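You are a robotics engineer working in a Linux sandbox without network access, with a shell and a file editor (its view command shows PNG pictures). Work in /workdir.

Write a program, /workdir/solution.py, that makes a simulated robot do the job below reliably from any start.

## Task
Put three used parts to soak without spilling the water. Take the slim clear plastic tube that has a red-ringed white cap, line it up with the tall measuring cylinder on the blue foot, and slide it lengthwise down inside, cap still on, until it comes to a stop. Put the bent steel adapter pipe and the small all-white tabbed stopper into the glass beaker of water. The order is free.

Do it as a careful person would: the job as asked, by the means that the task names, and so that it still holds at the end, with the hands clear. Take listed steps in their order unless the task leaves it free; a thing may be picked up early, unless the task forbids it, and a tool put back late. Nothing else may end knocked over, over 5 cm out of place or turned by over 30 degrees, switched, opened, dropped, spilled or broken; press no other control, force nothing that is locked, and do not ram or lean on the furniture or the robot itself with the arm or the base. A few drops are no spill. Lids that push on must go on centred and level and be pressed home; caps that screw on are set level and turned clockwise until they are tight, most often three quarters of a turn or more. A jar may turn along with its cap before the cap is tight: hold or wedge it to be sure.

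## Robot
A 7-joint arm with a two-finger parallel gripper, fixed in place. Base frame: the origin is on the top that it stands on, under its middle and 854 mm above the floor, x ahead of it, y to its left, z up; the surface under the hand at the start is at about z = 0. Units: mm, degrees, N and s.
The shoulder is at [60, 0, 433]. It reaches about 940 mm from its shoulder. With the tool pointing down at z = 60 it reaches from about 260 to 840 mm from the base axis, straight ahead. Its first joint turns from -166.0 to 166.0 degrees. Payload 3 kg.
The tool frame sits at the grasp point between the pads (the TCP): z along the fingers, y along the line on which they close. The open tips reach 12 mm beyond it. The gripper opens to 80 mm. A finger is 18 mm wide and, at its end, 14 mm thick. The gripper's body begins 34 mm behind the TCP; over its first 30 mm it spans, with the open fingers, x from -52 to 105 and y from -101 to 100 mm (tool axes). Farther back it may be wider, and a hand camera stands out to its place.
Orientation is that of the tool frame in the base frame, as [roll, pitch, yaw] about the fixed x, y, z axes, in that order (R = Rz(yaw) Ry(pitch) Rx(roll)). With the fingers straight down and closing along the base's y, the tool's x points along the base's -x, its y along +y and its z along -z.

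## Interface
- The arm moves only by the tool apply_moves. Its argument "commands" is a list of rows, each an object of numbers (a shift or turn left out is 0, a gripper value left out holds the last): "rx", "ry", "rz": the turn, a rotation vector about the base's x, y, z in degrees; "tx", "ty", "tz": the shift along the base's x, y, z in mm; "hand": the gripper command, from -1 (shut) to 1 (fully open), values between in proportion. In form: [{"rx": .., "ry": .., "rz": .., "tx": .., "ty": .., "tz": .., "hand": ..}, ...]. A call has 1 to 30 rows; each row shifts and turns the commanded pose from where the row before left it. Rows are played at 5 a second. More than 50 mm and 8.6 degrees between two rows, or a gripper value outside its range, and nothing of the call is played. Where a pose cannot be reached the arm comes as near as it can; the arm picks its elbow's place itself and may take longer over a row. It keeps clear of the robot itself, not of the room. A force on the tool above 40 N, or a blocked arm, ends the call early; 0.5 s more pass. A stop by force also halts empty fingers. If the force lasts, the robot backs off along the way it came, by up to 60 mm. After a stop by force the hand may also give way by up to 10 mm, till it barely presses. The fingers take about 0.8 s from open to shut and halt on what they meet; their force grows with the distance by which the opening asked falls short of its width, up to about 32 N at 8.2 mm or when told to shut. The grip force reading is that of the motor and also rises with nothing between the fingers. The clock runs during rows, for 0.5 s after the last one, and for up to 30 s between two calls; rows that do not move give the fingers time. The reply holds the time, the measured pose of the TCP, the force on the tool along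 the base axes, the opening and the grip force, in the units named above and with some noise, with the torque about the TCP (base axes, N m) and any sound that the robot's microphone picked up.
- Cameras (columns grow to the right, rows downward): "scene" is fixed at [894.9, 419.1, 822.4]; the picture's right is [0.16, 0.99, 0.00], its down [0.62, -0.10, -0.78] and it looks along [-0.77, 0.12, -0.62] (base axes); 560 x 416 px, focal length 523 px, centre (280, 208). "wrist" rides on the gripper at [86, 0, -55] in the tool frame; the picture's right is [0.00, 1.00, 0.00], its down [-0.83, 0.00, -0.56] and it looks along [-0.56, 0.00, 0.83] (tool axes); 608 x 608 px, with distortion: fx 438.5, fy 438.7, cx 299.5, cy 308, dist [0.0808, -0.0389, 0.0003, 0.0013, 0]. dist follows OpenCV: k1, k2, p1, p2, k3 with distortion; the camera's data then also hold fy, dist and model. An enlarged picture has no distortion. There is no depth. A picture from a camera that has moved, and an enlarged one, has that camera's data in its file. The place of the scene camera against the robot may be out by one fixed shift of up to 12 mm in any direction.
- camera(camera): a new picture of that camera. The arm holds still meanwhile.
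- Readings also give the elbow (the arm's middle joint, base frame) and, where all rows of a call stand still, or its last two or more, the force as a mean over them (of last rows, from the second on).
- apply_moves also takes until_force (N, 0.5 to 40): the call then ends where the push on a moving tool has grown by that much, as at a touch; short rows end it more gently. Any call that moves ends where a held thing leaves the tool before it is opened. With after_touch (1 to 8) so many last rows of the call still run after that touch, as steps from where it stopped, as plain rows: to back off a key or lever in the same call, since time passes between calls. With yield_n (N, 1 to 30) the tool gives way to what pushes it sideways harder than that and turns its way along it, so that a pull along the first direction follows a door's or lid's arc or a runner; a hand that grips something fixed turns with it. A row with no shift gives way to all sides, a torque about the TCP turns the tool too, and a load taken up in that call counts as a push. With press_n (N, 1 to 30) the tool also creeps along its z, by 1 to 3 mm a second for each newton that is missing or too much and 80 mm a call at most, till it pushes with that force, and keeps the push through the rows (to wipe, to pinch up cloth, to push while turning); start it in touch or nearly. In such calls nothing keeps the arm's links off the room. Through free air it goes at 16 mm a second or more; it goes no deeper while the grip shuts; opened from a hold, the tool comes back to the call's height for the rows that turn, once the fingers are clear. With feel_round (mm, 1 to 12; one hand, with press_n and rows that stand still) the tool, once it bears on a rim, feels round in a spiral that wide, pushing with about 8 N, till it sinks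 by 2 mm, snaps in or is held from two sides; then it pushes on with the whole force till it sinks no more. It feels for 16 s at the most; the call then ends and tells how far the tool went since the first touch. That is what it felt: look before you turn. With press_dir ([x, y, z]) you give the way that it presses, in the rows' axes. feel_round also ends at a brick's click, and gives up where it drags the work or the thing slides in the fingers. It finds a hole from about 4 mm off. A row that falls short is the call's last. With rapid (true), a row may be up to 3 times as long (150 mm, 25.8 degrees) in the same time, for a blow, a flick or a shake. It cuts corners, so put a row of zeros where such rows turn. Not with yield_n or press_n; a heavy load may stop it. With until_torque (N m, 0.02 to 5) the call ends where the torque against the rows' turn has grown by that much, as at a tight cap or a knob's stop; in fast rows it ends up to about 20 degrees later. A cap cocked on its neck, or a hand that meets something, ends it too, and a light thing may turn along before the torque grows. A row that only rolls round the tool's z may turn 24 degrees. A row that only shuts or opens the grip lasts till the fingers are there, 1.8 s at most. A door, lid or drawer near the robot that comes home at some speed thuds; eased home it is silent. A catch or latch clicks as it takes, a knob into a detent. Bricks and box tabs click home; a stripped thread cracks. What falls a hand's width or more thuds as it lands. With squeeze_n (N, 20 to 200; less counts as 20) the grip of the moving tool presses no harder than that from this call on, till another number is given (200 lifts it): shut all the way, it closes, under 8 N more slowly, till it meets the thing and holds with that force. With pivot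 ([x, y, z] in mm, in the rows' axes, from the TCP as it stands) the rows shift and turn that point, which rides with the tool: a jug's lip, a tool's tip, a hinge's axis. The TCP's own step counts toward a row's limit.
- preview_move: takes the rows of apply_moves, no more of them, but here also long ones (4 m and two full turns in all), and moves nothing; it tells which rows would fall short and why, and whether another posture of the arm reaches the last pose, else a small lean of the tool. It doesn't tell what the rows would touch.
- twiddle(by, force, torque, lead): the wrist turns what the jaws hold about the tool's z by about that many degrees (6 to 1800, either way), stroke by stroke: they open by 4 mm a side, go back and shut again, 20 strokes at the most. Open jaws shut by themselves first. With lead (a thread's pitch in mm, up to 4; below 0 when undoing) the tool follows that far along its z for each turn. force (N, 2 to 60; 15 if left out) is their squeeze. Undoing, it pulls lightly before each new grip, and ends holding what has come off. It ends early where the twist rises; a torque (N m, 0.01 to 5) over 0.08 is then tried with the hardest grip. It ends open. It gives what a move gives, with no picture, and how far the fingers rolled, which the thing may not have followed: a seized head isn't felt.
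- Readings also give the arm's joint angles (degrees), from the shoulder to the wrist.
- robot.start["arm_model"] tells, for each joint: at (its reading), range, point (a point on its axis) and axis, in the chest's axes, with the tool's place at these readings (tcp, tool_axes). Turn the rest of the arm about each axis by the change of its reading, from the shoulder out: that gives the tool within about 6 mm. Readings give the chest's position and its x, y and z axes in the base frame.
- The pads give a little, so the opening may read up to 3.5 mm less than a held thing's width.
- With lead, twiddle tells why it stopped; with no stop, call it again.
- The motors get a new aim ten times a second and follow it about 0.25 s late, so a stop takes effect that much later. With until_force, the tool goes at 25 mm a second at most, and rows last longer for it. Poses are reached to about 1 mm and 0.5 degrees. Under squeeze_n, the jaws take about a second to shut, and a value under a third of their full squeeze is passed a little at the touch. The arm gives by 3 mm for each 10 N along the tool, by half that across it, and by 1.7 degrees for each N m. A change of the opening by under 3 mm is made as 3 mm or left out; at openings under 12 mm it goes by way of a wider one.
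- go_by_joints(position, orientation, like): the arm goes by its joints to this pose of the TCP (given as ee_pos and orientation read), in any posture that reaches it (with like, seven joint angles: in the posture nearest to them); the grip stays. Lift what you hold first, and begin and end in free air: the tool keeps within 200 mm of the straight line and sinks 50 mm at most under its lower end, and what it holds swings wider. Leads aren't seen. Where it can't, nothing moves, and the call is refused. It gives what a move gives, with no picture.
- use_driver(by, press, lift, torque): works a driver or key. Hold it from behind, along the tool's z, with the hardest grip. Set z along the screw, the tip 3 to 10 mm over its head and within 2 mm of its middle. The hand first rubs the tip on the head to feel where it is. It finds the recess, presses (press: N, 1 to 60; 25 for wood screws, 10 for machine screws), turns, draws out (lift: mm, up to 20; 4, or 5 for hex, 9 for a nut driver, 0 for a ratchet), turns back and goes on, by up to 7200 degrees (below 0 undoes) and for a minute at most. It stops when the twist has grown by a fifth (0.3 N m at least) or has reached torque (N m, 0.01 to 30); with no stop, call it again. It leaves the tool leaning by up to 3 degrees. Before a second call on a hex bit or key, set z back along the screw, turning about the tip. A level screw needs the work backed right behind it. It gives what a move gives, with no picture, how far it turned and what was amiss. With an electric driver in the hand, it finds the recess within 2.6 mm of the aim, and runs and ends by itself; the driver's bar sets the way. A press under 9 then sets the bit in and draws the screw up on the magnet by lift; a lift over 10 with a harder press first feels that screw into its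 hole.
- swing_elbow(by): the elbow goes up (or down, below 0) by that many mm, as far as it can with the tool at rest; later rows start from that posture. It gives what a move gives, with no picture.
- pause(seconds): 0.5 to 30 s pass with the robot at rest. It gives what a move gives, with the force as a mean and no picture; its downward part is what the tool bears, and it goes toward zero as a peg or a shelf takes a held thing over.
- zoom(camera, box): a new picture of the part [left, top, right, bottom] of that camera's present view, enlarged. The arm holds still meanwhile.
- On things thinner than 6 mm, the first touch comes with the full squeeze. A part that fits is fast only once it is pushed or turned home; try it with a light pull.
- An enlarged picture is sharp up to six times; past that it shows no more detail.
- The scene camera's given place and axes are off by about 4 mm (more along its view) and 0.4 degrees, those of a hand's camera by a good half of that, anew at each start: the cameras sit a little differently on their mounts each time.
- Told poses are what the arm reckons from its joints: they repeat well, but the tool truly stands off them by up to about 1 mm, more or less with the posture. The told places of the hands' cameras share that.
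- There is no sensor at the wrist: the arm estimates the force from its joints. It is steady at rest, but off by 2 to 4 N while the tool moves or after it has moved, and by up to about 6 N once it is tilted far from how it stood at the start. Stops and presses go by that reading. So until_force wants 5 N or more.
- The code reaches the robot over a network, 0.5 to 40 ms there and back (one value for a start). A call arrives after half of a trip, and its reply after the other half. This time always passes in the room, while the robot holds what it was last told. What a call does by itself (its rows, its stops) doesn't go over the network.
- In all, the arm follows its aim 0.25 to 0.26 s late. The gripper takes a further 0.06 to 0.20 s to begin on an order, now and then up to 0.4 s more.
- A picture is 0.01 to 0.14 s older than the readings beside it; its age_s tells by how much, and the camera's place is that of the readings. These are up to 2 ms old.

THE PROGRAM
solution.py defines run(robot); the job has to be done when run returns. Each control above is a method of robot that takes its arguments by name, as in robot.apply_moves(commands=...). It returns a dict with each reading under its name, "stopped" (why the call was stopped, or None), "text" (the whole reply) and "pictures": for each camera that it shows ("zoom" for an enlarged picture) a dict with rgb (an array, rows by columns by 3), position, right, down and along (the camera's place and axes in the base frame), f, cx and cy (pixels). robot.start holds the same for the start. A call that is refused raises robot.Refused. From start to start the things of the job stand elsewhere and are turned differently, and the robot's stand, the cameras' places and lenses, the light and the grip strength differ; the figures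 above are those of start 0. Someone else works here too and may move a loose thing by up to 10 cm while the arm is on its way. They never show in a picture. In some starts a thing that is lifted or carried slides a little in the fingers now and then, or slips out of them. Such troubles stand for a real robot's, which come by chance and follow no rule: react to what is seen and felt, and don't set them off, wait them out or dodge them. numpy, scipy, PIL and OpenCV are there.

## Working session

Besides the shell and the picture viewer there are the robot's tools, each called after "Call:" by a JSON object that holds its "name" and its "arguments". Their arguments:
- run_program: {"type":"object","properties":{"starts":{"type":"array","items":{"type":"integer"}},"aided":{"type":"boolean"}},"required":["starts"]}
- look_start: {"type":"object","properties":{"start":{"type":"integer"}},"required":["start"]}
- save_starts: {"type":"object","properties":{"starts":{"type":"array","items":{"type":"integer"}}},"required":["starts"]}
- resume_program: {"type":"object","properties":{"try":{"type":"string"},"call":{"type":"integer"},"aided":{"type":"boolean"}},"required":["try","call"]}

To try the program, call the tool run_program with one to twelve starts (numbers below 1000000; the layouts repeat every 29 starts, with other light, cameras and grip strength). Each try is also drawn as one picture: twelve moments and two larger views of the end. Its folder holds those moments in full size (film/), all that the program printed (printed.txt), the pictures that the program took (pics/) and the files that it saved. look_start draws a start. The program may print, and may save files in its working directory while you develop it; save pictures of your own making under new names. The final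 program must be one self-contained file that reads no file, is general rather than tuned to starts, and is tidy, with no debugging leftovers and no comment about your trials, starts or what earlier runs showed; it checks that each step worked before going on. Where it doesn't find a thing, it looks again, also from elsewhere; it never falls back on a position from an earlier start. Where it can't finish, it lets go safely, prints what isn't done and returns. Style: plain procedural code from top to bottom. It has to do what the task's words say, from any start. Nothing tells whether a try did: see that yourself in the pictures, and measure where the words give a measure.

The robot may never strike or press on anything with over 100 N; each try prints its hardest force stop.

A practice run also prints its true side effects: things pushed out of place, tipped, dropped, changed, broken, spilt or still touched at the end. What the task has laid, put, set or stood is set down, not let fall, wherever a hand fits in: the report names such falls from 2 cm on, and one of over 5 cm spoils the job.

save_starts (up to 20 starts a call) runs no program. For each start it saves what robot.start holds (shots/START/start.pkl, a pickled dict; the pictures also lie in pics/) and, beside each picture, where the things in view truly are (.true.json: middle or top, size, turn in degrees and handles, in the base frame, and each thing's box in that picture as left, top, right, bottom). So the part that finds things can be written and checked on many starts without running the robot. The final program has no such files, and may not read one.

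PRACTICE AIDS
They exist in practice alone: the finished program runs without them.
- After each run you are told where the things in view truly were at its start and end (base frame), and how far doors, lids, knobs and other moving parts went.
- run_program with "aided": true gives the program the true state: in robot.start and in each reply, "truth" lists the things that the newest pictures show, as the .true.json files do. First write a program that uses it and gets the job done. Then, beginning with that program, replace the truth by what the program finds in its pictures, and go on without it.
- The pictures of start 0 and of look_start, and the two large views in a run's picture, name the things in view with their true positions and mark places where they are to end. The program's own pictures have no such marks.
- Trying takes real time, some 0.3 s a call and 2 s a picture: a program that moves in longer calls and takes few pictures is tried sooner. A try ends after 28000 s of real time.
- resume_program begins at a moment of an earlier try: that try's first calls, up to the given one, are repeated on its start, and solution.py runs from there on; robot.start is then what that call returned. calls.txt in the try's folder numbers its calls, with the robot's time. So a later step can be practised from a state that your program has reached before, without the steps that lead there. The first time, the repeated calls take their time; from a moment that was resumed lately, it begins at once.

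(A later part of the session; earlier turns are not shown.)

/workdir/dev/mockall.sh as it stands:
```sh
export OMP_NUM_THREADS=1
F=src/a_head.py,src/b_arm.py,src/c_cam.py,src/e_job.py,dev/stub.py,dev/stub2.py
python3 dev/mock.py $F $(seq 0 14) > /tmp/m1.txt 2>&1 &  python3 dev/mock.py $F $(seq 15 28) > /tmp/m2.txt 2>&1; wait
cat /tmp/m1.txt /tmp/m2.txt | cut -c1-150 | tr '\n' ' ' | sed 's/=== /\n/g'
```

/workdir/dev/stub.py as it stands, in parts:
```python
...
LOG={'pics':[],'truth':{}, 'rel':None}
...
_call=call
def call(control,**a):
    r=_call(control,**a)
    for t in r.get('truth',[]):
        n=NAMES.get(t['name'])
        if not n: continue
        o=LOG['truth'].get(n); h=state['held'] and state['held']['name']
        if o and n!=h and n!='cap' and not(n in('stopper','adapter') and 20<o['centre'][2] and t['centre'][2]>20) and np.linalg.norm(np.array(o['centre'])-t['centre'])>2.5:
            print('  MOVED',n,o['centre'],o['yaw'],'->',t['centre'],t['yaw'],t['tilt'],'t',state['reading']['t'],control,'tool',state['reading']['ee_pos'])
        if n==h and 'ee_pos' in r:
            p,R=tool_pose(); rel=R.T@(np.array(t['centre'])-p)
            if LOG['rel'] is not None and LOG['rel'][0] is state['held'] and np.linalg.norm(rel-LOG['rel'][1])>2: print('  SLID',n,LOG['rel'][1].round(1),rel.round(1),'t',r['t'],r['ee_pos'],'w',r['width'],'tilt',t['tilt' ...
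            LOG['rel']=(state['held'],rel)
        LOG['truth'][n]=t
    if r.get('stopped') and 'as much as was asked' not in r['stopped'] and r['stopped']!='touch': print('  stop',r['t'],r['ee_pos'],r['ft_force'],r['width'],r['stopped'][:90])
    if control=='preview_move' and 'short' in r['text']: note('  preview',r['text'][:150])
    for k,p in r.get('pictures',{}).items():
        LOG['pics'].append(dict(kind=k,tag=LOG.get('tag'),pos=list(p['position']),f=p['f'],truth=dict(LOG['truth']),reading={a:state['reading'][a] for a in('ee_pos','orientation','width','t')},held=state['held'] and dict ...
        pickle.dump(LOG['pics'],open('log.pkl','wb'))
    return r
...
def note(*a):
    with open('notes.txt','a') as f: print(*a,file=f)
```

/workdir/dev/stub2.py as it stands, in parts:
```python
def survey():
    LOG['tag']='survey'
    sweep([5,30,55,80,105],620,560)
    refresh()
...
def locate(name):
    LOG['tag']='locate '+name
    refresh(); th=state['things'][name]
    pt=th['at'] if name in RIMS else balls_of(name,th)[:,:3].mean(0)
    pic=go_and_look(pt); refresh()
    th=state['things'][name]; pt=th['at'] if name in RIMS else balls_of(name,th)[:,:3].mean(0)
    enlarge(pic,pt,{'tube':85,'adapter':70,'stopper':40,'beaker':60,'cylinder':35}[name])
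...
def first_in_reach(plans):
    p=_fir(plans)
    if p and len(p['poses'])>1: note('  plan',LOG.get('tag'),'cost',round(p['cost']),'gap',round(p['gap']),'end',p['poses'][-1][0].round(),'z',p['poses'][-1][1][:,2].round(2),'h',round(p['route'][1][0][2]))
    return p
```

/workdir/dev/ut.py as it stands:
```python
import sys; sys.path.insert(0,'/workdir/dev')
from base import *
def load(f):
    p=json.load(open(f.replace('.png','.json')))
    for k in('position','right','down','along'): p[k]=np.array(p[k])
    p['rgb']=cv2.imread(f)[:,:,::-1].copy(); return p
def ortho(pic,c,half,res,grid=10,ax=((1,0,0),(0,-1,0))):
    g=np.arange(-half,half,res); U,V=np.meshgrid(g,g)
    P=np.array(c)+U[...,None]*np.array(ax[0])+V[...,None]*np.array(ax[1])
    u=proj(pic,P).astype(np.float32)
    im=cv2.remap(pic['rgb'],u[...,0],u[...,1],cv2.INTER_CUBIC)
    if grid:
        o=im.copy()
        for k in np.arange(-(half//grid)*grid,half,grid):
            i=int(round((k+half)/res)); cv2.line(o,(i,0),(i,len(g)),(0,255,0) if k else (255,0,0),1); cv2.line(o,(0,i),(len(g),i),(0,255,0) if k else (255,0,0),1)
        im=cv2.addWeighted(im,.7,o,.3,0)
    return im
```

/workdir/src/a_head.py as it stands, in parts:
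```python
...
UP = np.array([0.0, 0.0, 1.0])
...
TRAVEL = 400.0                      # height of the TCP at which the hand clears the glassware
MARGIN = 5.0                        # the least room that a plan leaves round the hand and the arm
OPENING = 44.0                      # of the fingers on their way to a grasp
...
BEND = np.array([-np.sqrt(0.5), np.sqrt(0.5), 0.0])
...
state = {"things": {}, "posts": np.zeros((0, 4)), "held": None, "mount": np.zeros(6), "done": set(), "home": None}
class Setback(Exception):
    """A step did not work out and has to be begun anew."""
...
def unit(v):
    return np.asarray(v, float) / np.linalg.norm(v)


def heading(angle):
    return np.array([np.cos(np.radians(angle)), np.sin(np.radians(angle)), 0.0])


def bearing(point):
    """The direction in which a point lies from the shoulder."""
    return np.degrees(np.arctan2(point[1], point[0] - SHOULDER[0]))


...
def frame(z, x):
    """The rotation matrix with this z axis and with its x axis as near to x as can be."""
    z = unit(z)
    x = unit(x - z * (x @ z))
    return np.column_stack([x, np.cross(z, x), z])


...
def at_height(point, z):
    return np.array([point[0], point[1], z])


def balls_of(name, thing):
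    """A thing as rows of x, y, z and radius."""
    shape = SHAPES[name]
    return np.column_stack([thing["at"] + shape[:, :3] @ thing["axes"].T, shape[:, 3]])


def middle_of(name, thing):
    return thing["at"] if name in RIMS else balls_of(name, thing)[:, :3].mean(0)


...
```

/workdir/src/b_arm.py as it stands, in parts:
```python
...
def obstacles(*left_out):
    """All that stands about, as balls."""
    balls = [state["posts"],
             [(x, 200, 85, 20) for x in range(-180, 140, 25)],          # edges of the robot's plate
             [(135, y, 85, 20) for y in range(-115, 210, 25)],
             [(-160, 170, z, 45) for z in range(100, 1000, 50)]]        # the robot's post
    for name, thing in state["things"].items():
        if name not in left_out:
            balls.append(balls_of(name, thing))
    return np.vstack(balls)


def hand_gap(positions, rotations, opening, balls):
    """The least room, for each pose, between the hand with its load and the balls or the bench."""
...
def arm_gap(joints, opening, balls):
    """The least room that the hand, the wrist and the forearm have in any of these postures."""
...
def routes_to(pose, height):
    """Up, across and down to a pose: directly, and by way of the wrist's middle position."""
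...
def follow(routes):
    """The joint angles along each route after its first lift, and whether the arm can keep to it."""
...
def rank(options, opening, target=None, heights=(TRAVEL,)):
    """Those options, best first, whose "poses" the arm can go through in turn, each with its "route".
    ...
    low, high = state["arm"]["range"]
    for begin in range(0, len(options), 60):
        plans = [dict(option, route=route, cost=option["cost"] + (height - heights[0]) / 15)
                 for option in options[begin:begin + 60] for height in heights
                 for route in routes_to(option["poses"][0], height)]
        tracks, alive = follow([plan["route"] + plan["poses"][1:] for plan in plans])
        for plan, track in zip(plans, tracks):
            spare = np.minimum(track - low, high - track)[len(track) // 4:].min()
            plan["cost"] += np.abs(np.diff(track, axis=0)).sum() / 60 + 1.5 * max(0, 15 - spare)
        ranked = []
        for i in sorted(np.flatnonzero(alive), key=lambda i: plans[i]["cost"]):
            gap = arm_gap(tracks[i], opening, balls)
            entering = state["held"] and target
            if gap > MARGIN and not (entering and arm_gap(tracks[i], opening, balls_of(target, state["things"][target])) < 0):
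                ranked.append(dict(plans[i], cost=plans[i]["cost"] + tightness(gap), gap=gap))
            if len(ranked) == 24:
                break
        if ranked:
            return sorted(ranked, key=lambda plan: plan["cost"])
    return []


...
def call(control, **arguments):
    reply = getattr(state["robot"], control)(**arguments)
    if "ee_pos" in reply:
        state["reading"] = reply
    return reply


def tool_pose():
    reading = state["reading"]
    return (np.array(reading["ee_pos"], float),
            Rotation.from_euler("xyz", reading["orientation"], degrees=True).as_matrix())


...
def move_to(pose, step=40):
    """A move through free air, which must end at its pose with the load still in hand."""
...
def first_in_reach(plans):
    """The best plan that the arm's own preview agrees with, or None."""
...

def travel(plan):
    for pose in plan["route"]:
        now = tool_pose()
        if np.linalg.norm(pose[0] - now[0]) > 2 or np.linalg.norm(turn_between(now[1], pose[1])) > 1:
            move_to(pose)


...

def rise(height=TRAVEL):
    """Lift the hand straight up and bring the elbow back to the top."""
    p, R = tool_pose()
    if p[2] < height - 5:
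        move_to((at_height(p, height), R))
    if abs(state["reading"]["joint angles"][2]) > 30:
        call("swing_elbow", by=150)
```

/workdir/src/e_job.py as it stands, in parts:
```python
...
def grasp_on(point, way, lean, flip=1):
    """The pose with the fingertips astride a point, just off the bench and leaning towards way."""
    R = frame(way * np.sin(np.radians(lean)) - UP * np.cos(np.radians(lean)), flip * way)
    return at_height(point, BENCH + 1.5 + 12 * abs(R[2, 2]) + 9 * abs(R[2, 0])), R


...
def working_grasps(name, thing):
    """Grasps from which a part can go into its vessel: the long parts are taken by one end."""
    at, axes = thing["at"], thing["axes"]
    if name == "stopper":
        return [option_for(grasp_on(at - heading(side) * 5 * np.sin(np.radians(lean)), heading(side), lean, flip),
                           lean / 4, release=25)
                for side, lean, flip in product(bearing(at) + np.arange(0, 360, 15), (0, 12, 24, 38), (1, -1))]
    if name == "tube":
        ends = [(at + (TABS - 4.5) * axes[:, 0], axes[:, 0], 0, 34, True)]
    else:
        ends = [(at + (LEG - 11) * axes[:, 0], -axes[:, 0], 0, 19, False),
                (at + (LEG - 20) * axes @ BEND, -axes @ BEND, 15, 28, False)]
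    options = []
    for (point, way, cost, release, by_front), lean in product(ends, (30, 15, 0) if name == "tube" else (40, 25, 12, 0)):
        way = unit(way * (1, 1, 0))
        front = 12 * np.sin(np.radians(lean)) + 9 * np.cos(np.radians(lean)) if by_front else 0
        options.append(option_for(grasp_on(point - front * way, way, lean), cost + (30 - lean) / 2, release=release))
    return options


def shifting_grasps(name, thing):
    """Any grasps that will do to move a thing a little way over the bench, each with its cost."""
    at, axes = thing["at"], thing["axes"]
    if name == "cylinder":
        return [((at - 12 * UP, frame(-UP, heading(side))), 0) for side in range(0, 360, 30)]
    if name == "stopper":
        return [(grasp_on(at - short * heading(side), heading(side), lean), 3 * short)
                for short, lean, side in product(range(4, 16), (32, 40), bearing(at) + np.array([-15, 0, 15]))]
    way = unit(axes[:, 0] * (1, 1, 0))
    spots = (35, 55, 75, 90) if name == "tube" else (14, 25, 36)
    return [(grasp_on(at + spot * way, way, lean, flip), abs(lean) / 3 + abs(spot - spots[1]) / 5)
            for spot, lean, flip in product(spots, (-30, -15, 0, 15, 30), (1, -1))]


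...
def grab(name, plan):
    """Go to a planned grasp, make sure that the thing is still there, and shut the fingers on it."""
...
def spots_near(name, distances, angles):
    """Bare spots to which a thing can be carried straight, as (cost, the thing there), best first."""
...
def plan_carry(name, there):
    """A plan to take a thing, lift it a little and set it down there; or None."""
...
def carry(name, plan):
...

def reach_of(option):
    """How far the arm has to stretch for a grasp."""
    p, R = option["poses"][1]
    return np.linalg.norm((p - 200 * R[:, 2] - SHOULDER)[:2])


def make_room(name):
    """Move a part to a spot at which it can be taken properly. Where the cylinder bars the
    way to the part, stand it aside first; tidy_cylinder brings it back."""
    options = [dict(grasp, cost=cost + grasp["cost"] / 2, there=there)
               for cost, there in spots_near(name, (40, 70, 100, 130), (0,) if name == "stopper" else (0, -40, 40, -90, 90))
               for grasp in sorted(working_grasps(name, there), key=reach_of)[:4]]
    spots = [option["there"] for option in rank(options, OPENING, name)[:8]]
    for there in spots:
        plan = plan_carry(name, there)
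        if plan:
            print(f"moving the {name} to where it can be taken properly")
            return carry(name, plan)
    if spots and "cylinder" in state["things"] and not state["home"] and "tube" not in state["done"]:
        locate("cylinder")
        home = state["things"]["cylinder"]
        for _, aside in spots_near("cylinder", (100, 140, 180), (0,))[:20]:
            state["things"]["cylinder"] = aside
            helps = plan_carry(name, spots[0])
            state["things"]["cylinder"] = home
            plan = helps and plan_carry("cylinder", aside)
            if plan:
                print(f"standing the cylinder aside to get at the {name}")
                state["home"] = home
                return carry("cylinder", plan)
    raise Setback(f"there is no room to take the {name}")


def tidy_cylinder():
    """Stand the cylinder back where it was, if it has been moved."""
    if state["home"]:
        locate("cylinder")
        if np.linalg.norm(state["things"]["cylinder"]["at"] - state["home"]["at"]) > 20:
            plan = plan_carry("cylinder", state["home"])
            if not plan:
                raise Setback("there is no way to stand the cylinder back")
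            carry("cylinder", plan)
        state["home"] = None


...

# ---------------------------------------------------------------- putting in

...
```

View /tmp/m.png

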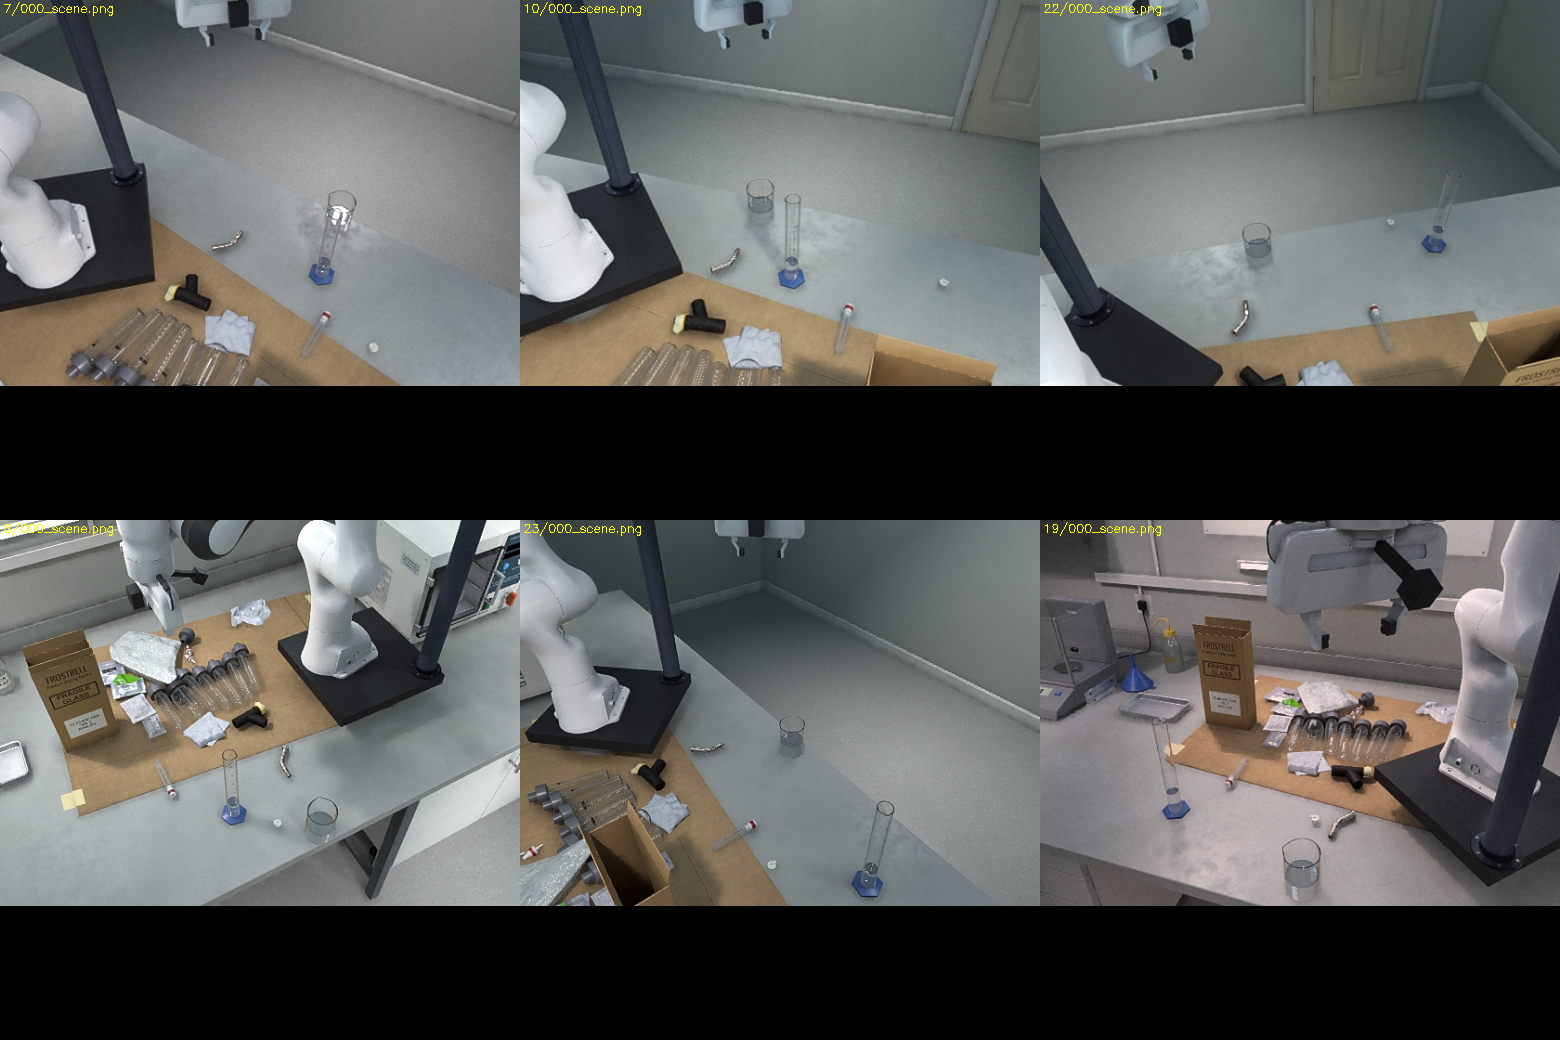

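```bash
cd /workdir; cat > /tmp/a.py <<'E'
import sys; sys.path.insert(0,'dev')
from ut import *
k=560/520
obs={7:[(126,172),(75,0)],10:[(621-520,182),(573-520,0)],22:[(1091-1040,305),(1040-1040,200)],8:[(428,668-520),(472,0)],23:[(672-520,674-520),(642-520,0)],19:[(1497-1040,848-520),(1550-1040,600-520)]}
from scipy.optimize import least_squares
pl=[]
for i,o in obs.items():
    p=load(f'shots/{i}/pics/000_scene.png')
    r=[p['along']+p['right']*(u*k-p['cx'])/p['f']+p['down']*(v*k-p['cy'])/p['f'] for u,v in o]
    print(i,(p['position']+r[0]*(110-p['position'][2])/r[0][2]).round())
    n=np.cross(*r); n/=np.linalg.norm(n); pl.append((n,n@p['position']))
for z in(100,400,800):
    A=np.array([n[:2] for n,d in pl]); b=np.array([d-n[2]*z for n,d in pl]); x=np.linalg.lstsq(A,b,rcond=None)[0]; print(z,x.round(),(A@x-b).round())
E
python3 /tmp/a.py
```

```text
7 [-163.  161.  110.]
10 [-162.  177.  110.]
22 [-164.  162.  110.]
8 [-184.  173.  110.]
23 [-197.  149.  110.]
19 [-157.  162.  110.]
100 [-170.  169.] [ 10.  -8.   6. -12.   7.   5.]
400 [-153.  176.] [  2.  -7.  11. -11.   8.   7.]
800 [-129.  186.] [-7. -6. 17. -8.  9. 10.]
```

```bash
cd /workdir; python3 - <<'E'
s=open('src/e_job.py').read()
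a=s.index('def make_room'); b=s.index('# ---------------------------------------------------------------- putting in')
s=s[:a]+'''def stand_cylinder_aside(name, spots):
    """Move the cylinder to where it leaves the way free for carrying a part to one of these spots."""
    locate("cylinder")
    home = state["things"]["cylinder"]
    for _, aside in spots_near("cylinder", (100, 140, 180), (0,))[:20]:
        state["things"]["cylinder"] = aside
        helps = any(plan_carry(name, there) for there in spots[:2])
        state["things"]["cylinder"] = home
        plan = helps and plan_carry("cylinder", aside)
        if plan:
            print(f"standing the cylinder aside to get at the {name}")
            state["home"] = home
            carry("cylinder", plan)
            return


def stand_cylinder_back():
    if state["home"]:
        locate("cylinder")
        if np.linalg.norm(state["things"]["cylinder"]["at"] - state["home"]["at"]) > 20:
            plan = plan_carry("cylinder", state["home"])
            if not plan:
                raise Setback("there is no way to stand the cylinder back")
            carry("cylinder", plan)
        state["home"] = None


def make_room(name):
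    """Move a part to a spot nearby at which it can be taken properly."""
    angles = (0,) if name == "stopper" else (0, -40, 40, -90, 90)
    options = [dict(grasp, cost=cost + grasp["cost"] / 2, there=there)
               for cost, there in spots_near(name, (40, 70, 100, 130), angles)
               for grasp in working_grasps(name, there) if grasp["cost"] < 25][::7 if name == "stopper" else 1]
    spots = list({id(plan["there"]): plan["there"] for plan in rank(options, OPENING, name)}.values())[:8]
    plan = next(filter(None, (plan_carry(name, there) for there in spots)), None)
    if spots and not plan and "tube" not in state["done"]:
        stand_cylinder_aside(name, spots)
        plan = next(filter(None, (plan_carry(name, there) for there in spots)), None)
    if not plan:
        raise Setback(f"there is no room to take the {name}")
    print(f"moving the {name} to where it can be taken properly")
    carry(name, plan)
    stand_cylinder_back()


def pick_up(name):
    stand_cylinder_back()
    for _ in range(3):
        locate(name)
        plan = first_in_reach(rank(working_grasps(name, state["things"][name]), OPENING, name))
        if plan:
            grab(name, plan)
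            state["held"]["release"] = plan["release"]
            move_to(plan["poses"][0], 12)
            return
        make_room(name)
    raise Setback(f"there is no room to take the {name}")


'''+s[b:]
a=s.index('def reach_of'); b=s.index('def stand_cylinder_aside')
s=s[:a]+s[b:]
s=s.replace("                    tidy_cylinder()\n","")
s=s.replace('''        return [(grasp_on(at - short * heading(side), heading(side), lean), 3 * short)
                for short, lean, side in product(range(4, 16), (32, 40), bearing(at) + np.array([-15, 0, 15]))]
''','''        pinches = [(grasp_on(at - short * heading(side), heading(side), lean), 3 * short)
                   for short, lean, side in product(range(4, 16), (32, 40), bearing(at) + np.array([-15, 0, 15]))]
        return pinches + [(option["poses"][1], option["cost"]) for option in working_grasps(name, thing)]
''')
open('src/e_job.py','w').write(s)
s=open('src/b_arm.py').read()
s=s.replace("[(-160, 170, z, 45) for z in range(100, 1000, 50)]]","[(-160, 170, z, 26) for z in range(100, 1000, 30)]]")
s=s.replace('''            if gap > MARGIN and not (entering and arm_gap(tracks[i], opening, balls_of(target, state["things"][target])) < 0):
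''','''            if entering and arm_gap(tracks[i], opening, balls_of(target, state["things"][target])) < 0:
                continue
            if gap > MARGIN or gap > arm_gap(tracks[i][:1], opening, balls) - 0.5:
''')
open('src/b_arm.py','w').write(s)
s=open('dev/stub2.py').read()
s=s.replace("[5,30,55,80,105]","[10,32,55,78,100]")
open('dev/stub2.py','w').write(s)
E
bash dev/mockall.sh
```

```text
start 0 done: {'adapter', 'stopper', 'tube'} time 4.9 
start 1 done: {'adapter', 'stopper', 'tube'} time 5.8 
start 2 done: {'adapter', 'stopper', 'tube'} time 5.3 
start 3 done: {'adapter', 'stopper', 'tube'} time 5.1 
start 4 done: {'adapter', 'stopper', 'tube'} time 5.2 
start 5 moving the tube to where it can be taken properly done: {'adapter', 'stopper', 'tube'} time 6.2 
start 6 standing the cylinder aside to get at the stopper there is no room to take the stopper standing the cylinder aside to get at the stopper moving the stopper to where it can be taken properly done: {'adapter', 'stopper', 'tube'} time 30.9 
start 7 moving the tube to where it can be taken properly done: {'adapter', 'stopper', 'tube'} time 6.6 
start 8 moving the tube to where it can be taken properly done: {'adapter', 'stopper', 'tube'} time 6.3 
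start 9 done: {'adapter', 'stopper', 'tube'} time 5.1 
start 10 moving the tube to where it can be taken properly done: {'adapter', 'stopper', 'tube'} time 7.1 
start 11 moving the tube to where it can be taken properly done: {'adapter', 'stopper', 'tube'} time 6.0 
start 12 moving the adapter to where it can be taken properly moving the tube to where it can be taken properly there is no way to the cylinder's mouth there is no way to the cylinder's mouth there is no way to the cylinder's mouth there is no way to the cylinder's mouth done: {'adapter', 'stopper'} time 9.3 
start 13 done: {'adapter', 'stopper', 'tube'} time 4.8 
start 14 done: {'adapter', 'stopper', 'tube'} time 5.1 
start 15 there is no room to take the stopper there is no room to take the stopper there is no room to take the stopper there is no room to take the stopper done: {'adapter', 'tube'} time 54.1 
start 16 done: {'adapter', 'stopper', 'tube'} time 5.0 
start 17 moving the stopper to where it can be taken properly moving the tube to where it can be taken properly done: {'adapter', 'stopper', 'tube'} time 9.3 
start 18 done: {'adapter', 'stopper', 'tube'} time 5.2 
start 19 done: {'adapter', 'stopper', 'tube'} time 5.1 
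start 20 moving the tube to where it can be taken properly done: {'adapter', 'stopper', 'tube'} time 6.2 
start 21 done: {'adapter', 'stopper', 'tube'} time 4.9 
start 22 done: {'adapter', 'stopper', 'tube'} time 5.0 
start 23 done: {'adapter', 'stopper', 'tube'} time 4.5 
start 24 done: {'adapter', 'stopper', 'tube'} time 5.3 
start 25 done: {'adapter', 'stopper', 'tube'} time 4.8 
start 26 there is no room to take the adapter there is no room to take the adapter there is no room to take the adapter there is no room to take the adapter done: {'stopper', 'tube'} time 12.0 
start 27 done: {'adapter', 'stopper', 'tube'} time 4.9 
start 28 done: {'adapter', 'stopper', 'tube'} time 4.8 
```

```bash
cd /workdir; export OMP_NUM_THREADS=1; python3 tab.py | sed -n '53,54p'; cat > dev/t3.py <<'E'
_rank=rank
def rank(options,opening,target=None,heights=(TRAVEL,)):
    r=_rank(options,opening,target,heights)
    if not r and options and LOG.get('m',0)<3:
        LOG['m']=LOG.get('m',0)+1
        balls=obstacles(target)
        room=np.min([hand_gap(*map(np.array,zip(*poses)),opening,balls) for poses in zip(*(o['poses'] for o in options))],axis=0)
        print('FAIL',target,len(options),'rooms',np.sort(room)[::-1][:6].round(1),'q',np.round(state['reading']['joint angles']))
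        for i in np.argsort(-room)[:4]:
            o=options[i]; tr,al=follow([rt+o['poses'][1:] for rt in routes_to(o['poses'][0],heights[0])])
            print('   ',o['poses'][-1][0].round(),o['poses'][-1][1][:,2].round(2),o['poses'][-1][1][:,0].round(2),al,tr[:,-1].round().tolist(),[round(arm_gap(t,opening,balls)) for t in tr])
    return r
E
for i in 8 12 15 26; do python3 dev/mock.py src/a_head.py,src/b_arm.py,src/c_cam.py,src/e_job.py,dev/stub.py,dev/stub2.py,dev/t3.py $i 2>&1 | cut -c1-230 | sed 's/\.0//g' | head -16; done
```

```text
26 ee [287.2, 258.2, 561.7] [180.0, 0.1, 179.9] cam [ -68.9  878.3 1023.9] 476
    tube [331, 461, 9] y-135.0 t90 | cylinder [397, 738, 121] y-82.0 t0 | stopper [217, 523, 6] y-85.0 t0 | beaker [66, 441, 44] y-31.0 t0 | adapter [33, 324, 5] y-135.0 t92 | flap [556, 420, 314] yNone tNone
=== start 8
FAIL tube 3 rooms [60.  35.1  2.8] q [ 29.  29. -11.  89. -15.  91. -34.]
    [610. 156.  10.] [ 0. -0. -1.] [ 0. -1.  0.] [ True  True] [[19, 52, -2, 112, 7, 16, -79], [21, 52, -4, 112, 12, 16, -83]] [-4, -9]
    [610. 159.  11.] [ 0.   -0.26 -0.97] [ 0.   -0.97  0.26] [ True  True] [[26, 53, -8, 108, -17, 26, -53], [28, 53, -10, 108, -15, 25, -55]] [-13, -16]
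    [610. 161.  12.] [ 0.   -0.5  -0.87] [ 0.   -0.87  0.5 ] [ True  True] [[30, 56, -9, 101, -31, 41, -39], [31, 56, -9, 101, -30, 41, -39]] [-40, -41]
moving the tube to where it can be taken properly
done: {'stopper', 'tube', 'adapter'}
time 6.2
=== start 12
FAIL adapter 8 rooms [ 8.9  0.1 -1.5 -1.5 -1.5 -1.5] q [ 53. -11.  41. 139. -12.  79. -29.]
    [119. 306.  11.] [-0.    0.21 -0.98] [-0.    0.98  0.21] [False  True] [[68, 37, 9, 165, 4, -33, -199], [-2, -84, 133, 153, 141, 63, 104]] [27, -48]
    [119. 306.  12.] [-0.    0.42 -0.91] [-0.    0.91  0.42] [False False] [[131, -99, -65, 174, -81, 81, -144], [18, -99, 69, 174, 92, 91, 116]] [22, -21]
    [ 93. 360.  12.] [ 0.45 -0.45 -0.77] [ 0.54 -0.54  0.64] [ True  True] [[64, 50, 26, 127, -60, 59, 7], [63, 50, 27, 127, -61, 60, 8]] [-2, -2]
    [ 93. 360.  12.] [ 0.3  -0.3  -0.91] [ 0.64 -0.64  0.42] [ True  True] [[62, 44, 21, 135, -66, 39, 9], [62, 44, 20, 135, -65, 39, 8]] [-2, -2]
FAIL adapter 30 rooms [-1.5 -1.5 -1.5 -1.5 -1.5 -1.5] q [ 53. -11.  41. 139. -12.  79. -29.]
    [ 22. 394.  12.] [ 0.35 -0.35 -0.87] [ 0.61 -0.61  0.5 ] [ True  True] [[67, 50, 28, 126, -58, 52, 10], [67, 50, 28, 126, -58, 52, 10]] [-2, -2]
    [ 22. 394.  11.] [ 0.18 -0.18 -0.97] [-0.68  0.68 -0.26] [ True  True] [[-43, -49, 154, 135, 48, 20, 113], [-23, -61, 138, 132, 72, 36, 100]] [-45, -80]
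    [ 22. 394.  11.] [ 0.18 -0.18 -0.97] [ 0.68 -0.68  0.26] [ True  True] [[68, 46, 21, 133, -65, 30, 13], [69, 45, 20, 133, -63, 29, 12]] [-2, -2]
    [ 22. 394.  10.] [ 0.  0. -1.] [-0.71  0.71  0.  ] [ True  True] [[-54, -47, 164, 134, 88, 12, 72], [-37, -52, 150, 134, 95, 24, 73]] [-2, -64]
FAIL adapter 30 rooms [-1.5 -1.5 -1.5 -1.5 -1.5 -1.5] q [ 53. -11.  41. 139. -12.  79. -29.]
    [ 44. 456.  12.] [ 0.35 -0.35 -0.87] [ 0.61 -0.61  0.5 ] [ True  True] [[67, 54, 28, 115, -55, 56, 2], [67, 54, 28, 115, -55, 56, 2]] [-2, -2]
    [ 44. 456.  11.] [ 0.18 -0.18 -0.97] [-0.68  0.68 -0.26] [ True  True] [[-46, -53, 150, 125, 43, 27, 114], [-29, -66, 135, 122, 67, 41, 101]] [-23, -80]
    [ 44. 456.  11.] [ 0.18 -0.18 -0.97] [ 0.68 -0.68  0.26] [ True  True] [[66, 49, 23, 123, -58, 34, 3], [67, 49, 21, 124, -57, 34, 2]] [-2, -2]
    [ 44. 456.  10.] [ 0.  0. -1.] [-0.71  0.71  0.  ] [ True  True] [[-58, -49, 161, 127, 71, 15, 84], [-41, -56, 146, 126, 84, 28, 79]] [-2, -42]
=== start 15
FAIL stopper 192 rooms [3.6 3.  3.  1.7 1.2 1.1] q [ 86.  47.   2.  62. -35.  81. -70.]
    [235. 724.  12.] [ 0.19  0.36 -0.91] [-0.44 -0.8  -0.41] [ True  True] [[82, 70, -7, 81, -9, 6, 28], [82, 70, -7, 81, -8, 6, 28]] [4, 4]
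    [235. 726.  11.] [ 0.21  0.   -0.98] [-0.98 -02 -0.21] [ True  True] [[84, 75, -9, 62, -5, 41, 84], [86, 76, -12, 62, -0, 41, 82]] [3, 3]
    [235. 726.  11.] [ 0.21  0.   -0.98] [0.98 02 0.21] [ True  True] [[74, 75, 6, 61, -26, 43, -87], [73, 75, 7, 61, -28, 44, -86]] [3, 3]
    [234. 726.  12.] [ 0.41  01 -0.91] [-0.91 -02 -0.41] [ True  True] [[91, 76, -16, 63, -13, 40, 96], [92, 77, -17, 63, -11, 40, 95]] [2, 2]
FAIL stopper 264 rooms [ 3.6  1.1  0.9  0.5 -0.1 -0.1] q [ 86.  47.   2.  62. -35.  81. -70.]
    [285. 638.  12.] [ 0.19  0.36 -0.91] [-0.44 -0.8  -0.41] [ True  True] [[76, 62, -7, 100, -11, -6, 24], [76, 62, -7, 100, -11, -6, 23]] [2, 2]
    [286. 638.  11.] [ 0.1   0.18 -0.98] [-0.47 -0.86 -0.21] [ True  True] [[72, 61, -2, 95, -4, 12, 13], [72, 61, -2, 95, -3, 12, 13]] [1, 1]
    [284. 639.  12.] [ 0.41  01 -0.91] [0.91 02 0.41] [ True  True] [[76, 63, -3, 88, -44, 30, -69], [75, 63, -2, 87, -45, 30, -68]] [-1, -1]
    [284. 639.  12.] [ 0.41  01 -0.91] [-0.91 -02 -0.41] [ True  True] [[90, 65, -19, 90, -16, 24, 96], [91, 65, -20, 90, -14, 23, 94]] [-2, -2]
FAIL stopper 264 rooms [ 3.  -1.5 -1.5 -1.5 -1.5 -1.5] q [ 86.  47.   2.  62. -35.  81. -70.]
    [235. 626.  11.] [ 0.21  0.   -0.98] [0.98 02 0.21] [ True  True] [[73, 59, 2, 94, -31, 26, -79], [71, 59, 3, 94, -33, 27, -78]] [3, 3]
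    [236. 626.  10.] [ 0.  0. -1.] [0.69 0.72 0.  ] [ True  True] [[61, 61, 13, 92, -24, 29, -137], [59, 62, 15, 92, -28, 30, -135]] [-10, -10]
    [236. 626.  10.] [ 0.  0. -1.] [-0.69 -0.72  0.  ] [False  True] [[88, 62, -12, 28, -12, 103, -43], [76, 60, -2, 93, 4, 27, 26]] [60, -10]
    [235. 625.  11.] [ 0.14  0.15 -0.98] [0.67 0.71 0.21] [ True  True] [[68, 59, 4, 99, -36, 14, -122], [67, 59, 5, 98, -39, 15, -120]] [-2, -2]
=== start 26
FAIL adapter 8 rooms [ 2.1  0.1 -1.5 -1.5 -1.5 -1.5] q [-32.  11. 140. 138. -23.  83. -19.]
    [ 48. 306.  11.] [-0.    0.21 -0.98] [-0.    0.98  0.21] [ True  True] [[0, 76, 46, 152, -139, 54, -106], [-3, 79, 46, 152, -139, 56, -108]] [2, 2]
    [ 48. 306.  12.] [-0.    0.42 -0.91] [-0.    0.91  0.42] [False False] [[-31, 99, 118, 174, -82, 87, -128], [-31, 99, 118, 174, -82, 87, -128]] [22, 49]
    [ 22. 360.  12.] [ 0.45 -0.45 -0.77] [ 0.54 -0.54  0.64] [ True  True] [[-46, -50, 155, 129, 5, 42, -29], [-45, -50, 155, 129, 6, 42, -30]] [-35, -39]
    [ 22. 360.  12.] [ 0.3  -0.3  -0.91] [ 0.64 -0.64  0.42] [ True  True] [[-49, -45, 158, 138, 16, 23, -39], [-48, -46, 157, 138, 18, 23, -41]] [-24, -30]
FAIL adapter 30 rooms [ 1.8  0.8  0.8 -1.5 -1.5 -1.5] q [-32.  11. 140. 138. -23.  83. -19.]
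    [191. 340.  12.] [ 0.35  0.35 -0.87] [0.61 0.61 0.5 ] [ True False] [[-31, 95, 45, 151, -164, 74, -88], [-78, 45, 164, 170, 19, 34, 119]] [-14, 49]
    [183. 332.  11.] [ 0.18  0.18 -0.97] [0.68 0.68 0.26] [ True False] [[-30, 95, 50, 150, -143, 74, -95], [-75, 42, 164, 164, -2, 47, 119]] [1, 49]
    [183. 332.  11.] [ 0.18  0.18 -0.97] [-0.68 -0.68 -0.26] [False False] [[72, 44, 8, 158, -7, -33, -32], [65, 45, 16, 158, 3, -33, -42]] [1, 1]
    [183. 332.  12.] [-0.35 -0.35 -0.87] [-0.61 -0.61  0.5 ] [ True  True] [[-83, -47, 156, 132, 49, 45, -17], [-82, -47, 155, 132, 50, 45, -17]] [-24, -28]
FAIL adapter 30 rooms [-1.5 -1.5 -1.5 -1.5 -1.5 -1.5] q [-32.  11. 140. 138. -23.  83. -19.]
    [166. 267.  12.] [-0.35 -0.35 -0.87] [-0.61 -0.61  0.5 ] [ True  True] [[-85, -43, 159, 142, 54, 37, -23], [-83, -44, 159, 142, 55, 38, -23]] [-24, -28]
    [166. 267.  11.] [-0.18 -0.18 -0.97] [ 0.68  0.68 -0.26] [ True False] [[-3, 60, 41, 146, -90, 40, -103], [-64, 32, 164, 153, -23, 66, 119]] [-2, 46]
    [166. 267.  10.] [ 0.  0. -1.] [0.71 0.71 0.  ] [ True False] [[-21, 74, 47, 151, -122, 56, -91], [-70, 37, 164, 157, -13, 57, 119]] [-2, 49]
    [174. 275.  12.] [-0.35 -0.35 -0.87] [-0.61 -0.61  0.5 ] [ True  True] [[-84, -44, 158, 141, 53, 39, -23], [-83, -45, 157, 140, 54, 39, -23]] [-27, -31]
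```

```bash
cd /workdir; python3 - <<'E'
s=open('src/e_job.py').read()
s=s.replace('''        return [((at - 12 * UP, frame(-UP, heading(side))), 0) for side in range(0, 360, 30)]
''','''        return [((at - 12 * UP, grasp_on(at, heading(side), lean, flip)[1]), lean / 5)
                for side, lean, flip in product(bearing(at) + np.arange(0, 360, 30), (0, 30), (1, -1))]
''')
s=s.replace('''    way = unit(axes[:, 0] * (1, 1, 0))
    spots = (35, 55, 75, 90) if name == "tube" else (14, 25, 36)
    return [(grasp_on(at + spot * way, way, lean, flip), abs(lean) / 3 + abs(spot - spots[1]) / 5)
            for spot, lean, flip in product(spots, (-30, -15, 0, 15, 30), (1, -1))]
''','''    if name == "tube":
        holds = [(axes[:, 0], along) for along in (35, 55, 75, 90)]
    else:
        holds = [(axes[:, 0], along) for along in (14, 25, 36)] + [(axes @ BEND, along) for along in (14, 26)]
    return [(grasp_on(at + along * way, unit(way * (1, 1, 0)), lean, flip),
             abs(lean) / 3 + np.linalg.norm(at + along * way - middle_of(name, thing)) / 5)
            for (way, along), lean, flip in product(holds, (-38, -25, -12, 0, 12, 25, 38), (1, -1))]
''')
s=s.replace('''    angles = (0,) if name == "stopper" else (0, -40, 40, -90, 90)
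    options = [dict(grasp, cost=cost + grasp["cost"] / 2, there=there)
               for cost, there in spots_near(name, (40, 70, 100, 130), angles)
               for grasp in working_grasps(name, there) if grasp["cost"] < 25][::7 if name == "stopper" else 1]
''','''    options = [dict(grasp, cost=cost + grasp["cost"] / 2, there=there)
               for cost, there in spots_near(name, (40, 70, 100, 130), (0,) if name == "stopper" else (0, -40, 40, -90, 90))
               for grasp in working_grasps(name, there)[::7 if name == "stopper" else 1]]
''')
open('src/e_job.py','w').write(s)
s=open('src/b_arm.py').read()
s=s.replace('''            plan["cost"] += np.abs(np.diff(track, axis=0)).sum() / 60 + 1.5 * max(0, 15 - spare)
''','''            twisted = np.abs(track[:, 2]).max()
            plan["cost"] += np.abs(np.diff(track, axis=0)).sum() / 60 + 1.5 * max(0, 15 - spare) + max(0, twisted - 45) / 2
''')
s=s.replace('''def rise(height=TRAVEL):
    """Lift the hand straight up and bring the elbow back to the top."""
    p, R = tool_pose()
    if p[2] < height - 5:
        move_to((at_height(p, height), R))
    if abs(state["reading"]["joint angles"][2]) > 30:
        call("swing_elbow", by=150)
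''','''def raise_elbow():
    if abs(state["reading"]["joint angles"][2]) > 20:
        call("swing_elbow", by=150)


def rise(height=TRAVEL):
    """Lift the hand straight up and bring the elbow back to the top."""
    p, R = tool_pose()
    if p[2] < height - 5:
        move_to((at_height(p, height), R))
    raise_elbow()
''')
open('src/b_arm.py','w').write(s)
s=open('src/c_cam.py').read()
s=s.replace('''    travel(plan)
    call("pause", seconds=0.5)
    return take''','''    travel(plan)
    raise_elbow()
    call("pause", seconds=0.5)
    return take''').replace('''            travel(plan)
            call("pause"''','''            travel(plan)
            raise_elbow()
            call("pause"''')
open('src/c_cam.py','w').write(s)
s=open('dev/stub.py').read()
s=s.replace("    r=_call(control,**a)\n","    q0=np.round(state['reading']['joint angles']); r=_call(control,**a)\n    if control=='swing_elbow': note('  swing',q0,np.round(r['joint angles']))\n")
open('dev/stub.py','w').write(s)
s=open('dev/stub2.py').read()
s=s.replace("'h',round(p['route'][1][0][2]))","'h',round(p['route'][1][0][2]),'q',np.round(state['reading']['joint angles']))")
open('dev/stub2.py','w').write(s)
E
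cat src/a_head.py src/b_arm.py src/c_cam.py src/e_job.py dev/stub.py dev/stub2.py > solution.py; bash dev/mockall.sh
```

```text
start 0 done: {'tube', 'adapter', 'stopper'} time 4.6 
start 1 done: {'tube', 'adapter', 'stopper'} time 4.8 
start 2 done: {'tube', 'adapter', 'stopper'} time 5.0 
start 3 done: {'tube', 'adapter', 'stopper'} time 4.8 
start 4 done: {'tube', 'adapter', 'stopper'} time 5.1 
start 5 moving the tube to where it can be taken properly done: {'tube', 'adapter', 'stopper'} time 6.3 
start 6 standing the cylinder aside to get at the stopper moving the stopper to where it can be taken properly moving the adapter to where it can be taken properly done: {'tube', 'adapter', 'stopper'} time 20.4 
start 7 done: {'tube', 'adapter', 'stopper'} time 5.9 
start 8 done: {'tube', 'adapter', 'stopper'} time 5.8 
start 9 done: {'tube', 'adapter', 'stopper'} time 5.8 
start 10 moving the tube to where it can be taken properly done: {'tube', 'adapter', 'stopper'} time 8.1 
start 11 moving the tube to where it can be taken properly done: {'tube', 'adapter', 'stopper'} time 6.3 
start 12 moving the adapter to where it can be taken properly done: {'tube', 'adapter', 'stopper'} time 6.9 
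start 13 done: {'tube', 'adapter', 'stopper'} time 5.3 
start 14 done: {'tube', 'adapter', 'stopper'} time 5.2 
start 15 standing the cylinder aside to get at the stopper moving the stopper to where it can be taken properly done: {'adapter', 'stopper', 'tube'} time 8.4 
start 16 done: {'adapter', 'stopper', 'tube'} time 4.9 
start 17 moving the stopper to where it can be taken properly moving the tube to where it can be taken properly done: {'adapter', 'stopper', 'tube'} time 9.1 
start 18 done: {'adapter', 'stopper', 'tube'} time 5.2 
start 19 done: {'adapter', 'stopper', 'tube'} time 5.2 
start 20 moving the tube to where it can be taken properly done: {'adapter', 'stopper', 'tube'} time 6.7 
start 21 done: {'adapter', 'stopper', 'tube'} time 5.5 
start 22 done: {'adapter', 'stopper', 'tube'} time 5.6 
start 23 done: {'adapter', 'stopper', 'tube'} time 4.9 
start 24 done: {'adapter', 'stopper', 'tube'} time 5.6 
start 25 done: {'adapter', 'stopper', 'tube'} time 5.3 
start 26 there is no room to take the adapter there is no room to take the adapter there is no room to take the adapter there is no room to take the adapter done: {'stopper', 'tube'} time 18.7 
start 27 done: {'adapter', 'stopper', 'tube'} time 5.0 
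start 28 done: {'adapter', 'stopper', 'tube'} time 5.2 
```

```bash
cd /workdir; export OMP_NUM_THREADS=1; for i in 26; do V=1 python3 dev/mock.py src/a_head.py,src/b_arm.py,src/c_cam.py,src/e_job.py,dev/stub.py,dev/stub2.py,dev/t3.py $i 2>&1 | cut -c1-230 | sed 's/\.0//g' | head -32; done
```

```text
=== start 26
  swing [ -2. -10.  25. 115. -22.  88. -40.] [ 25.  -9.   0. 115. -26.  90. -37.]
  swing [ 47. -10.  21. 115. -23.  88. -40.] [ 70.  -9.   0. 115. -26.  90. -37.]
  plan locate stopper cost 5 gap 31 end [217. 523.  10.] z [-0.  0. -1.] h 400 q [ 77.  26.   7.  92. -22.  91. -29.]
  swing [ 82.  -3.  25. 133. -27.  78. -66.] [107.  -3.   0. 133. -28.  78. -65.]
  plan held stopper cost 79 gap 44 end [ 66. 441.  89.] z [ 0.  0. -1.] h 291 q [107.  -3.   0. 133. -28.  78. -65.]
arrived stopper [66.1, 441, 86] 0 [-4, 16] t 0
FAIL adapter 8 rooms [ 2.1  0.1 -1.5 -1.5 -1.5 -1.5] q [101.  -9.   5. 139. -17.  80. -25.]
    [ 48. 306.  11.] [-0.    0.21 -0.98] [-0.    0.98  0.21] [ True  True] [[164, -91, -135, 154, -143, 67, -121], [164, -91, -135, 154, -143, 67, -121]] [2, 2]
    [ 48. 306.  12.] [-0.    0.42 -0.91] [-0.    0.91  0.42] [False False] [[149, -99, -62, 174, -82, 87, -128], [149, -99, -62, 174, -82, 87, -128]] [1, 25]
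    [ 22. 360.  12.] [ 0.45 -0.45 -0.77] [ 0.54 -0.54  0.64] [ True  True] [[102, 45, 1, 128, -29, 46, -5], [102, 45, 1, 128, -29, 47, -5]] [-2, -2]
    [ 22. 360.  12.] [ 0.3  -0.3  -0.91] [ 0.64 -0.64  0.42] [ True  True] [[102, 41, -4, 138, -30, 25, -7], [103, 41, -4, 138, -28, 25, -8]] [-2, -2]
FAIL adapter 70 rooms [ 2.  -1.4 -1.5 -1.5 -1.5 -1.5] q [101.  -9.   5. 139. -17.  80. -25.]
    [ -2. 394.  12.] [-0.    0.42 -0.91] [-0.    0.91  0.42] [False False] [[149, -99, -62, 174, -83, 87, -128], [149, -99, -62, 174, -83, 87, -128]] [1, 25]
    [ -2. 406.  12.] [-0.    0.42 -0.91] [-0.    0.91  0.42] [False False] [[150, -99, -72, 174, -92, 86, -127], [150, -99, -72, 174, -92, 86, -127]] [2, 25]
    [-12. 430.  12.] [ 0.44 -0.44 -0.79] [ 0.56 -0.56  0.62] [ True  True] [[102, 50, 3, 114, -26, 53, -8], [102, 50, 3, 114, -26, 53, -8]] [-2, -2]
    [-12. 430.  12.] [ 0.3  -0.3  -0.91] [-0.64  0.64 -0.42] [ True  True] [[115, 46, -11, 125, -7, 32, -202], [-22, -65, 135, 121, 53, 47, 119]] [-2, -65]
FAIL adapter 70 rooms [12.8  2.   0.1 -1.5 -1.5 -1.5] q [101.  -9.   5. 139. -17.  80. -25.]
    [-39. 370.  12.] [-0.    0.42 -0.91] [-0.    0.91  0.42] [False False] [[150, -99, -72, 174, -92, 86, -127], [150, -99, -72, 174, -92, 86, -127]] [2, 25]
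    [-39. 358.  12.] [-0.    0.42 -0.91] [-0.    0.91  0.42] [False False] [[149, -99, -62, 174, -83, 87, -128], [149, -99, -62, 174, -83, 87, -128]] [1, 25]
    [-39. 358.  11.] [-0.    0.21 -0.98] [-0.    0.98  0.21] [False False] [[164, -99, -132, 156, -143, 74, -122], [95, 36, -2, 166, -2, -33, -175]] [0, 1]
    [-49. 394.  12.] [ 0.44 -0.44 -0.79] [ 0.56 -0.56  0.62] [ True  True] [[105, 48, 5, 119, -25, 51, -4], [105, 48, 5, 119, -25, 51, -4]] [-2, -2]
there is no room to take the adapter
there is no room to take the adapter
there is no room to take the adapter
there is no room to take the adapter
  plan locate tube cost 3 gap 60 end [282. 510.  12.] z [ 0.35 -0.35 -0.87] h 400 q [ 85.   9. -11. 121. -35.  65. -57.]
  plan held tube cost 5 gap 60 end [399. 735. 264.] z [-0.43  0.75 -0.5 ] h 415 q [  77.   39.   -6.   77.  -39.   60. -114.]
  swing [ 40.  43.  25.  78.  54.  46. -99.] [  57.   41.    0.   76.   71.   55. -103.]
  swing [  96.   42.  -33.   85.  -10.   38. -119.] [  72.   37.   -1.   83.  -39.   44. -105.]
arrived tube [397, 738.1, 190] 90 [-5, 23] t 0
done: {'stopper', 'tube'}
```

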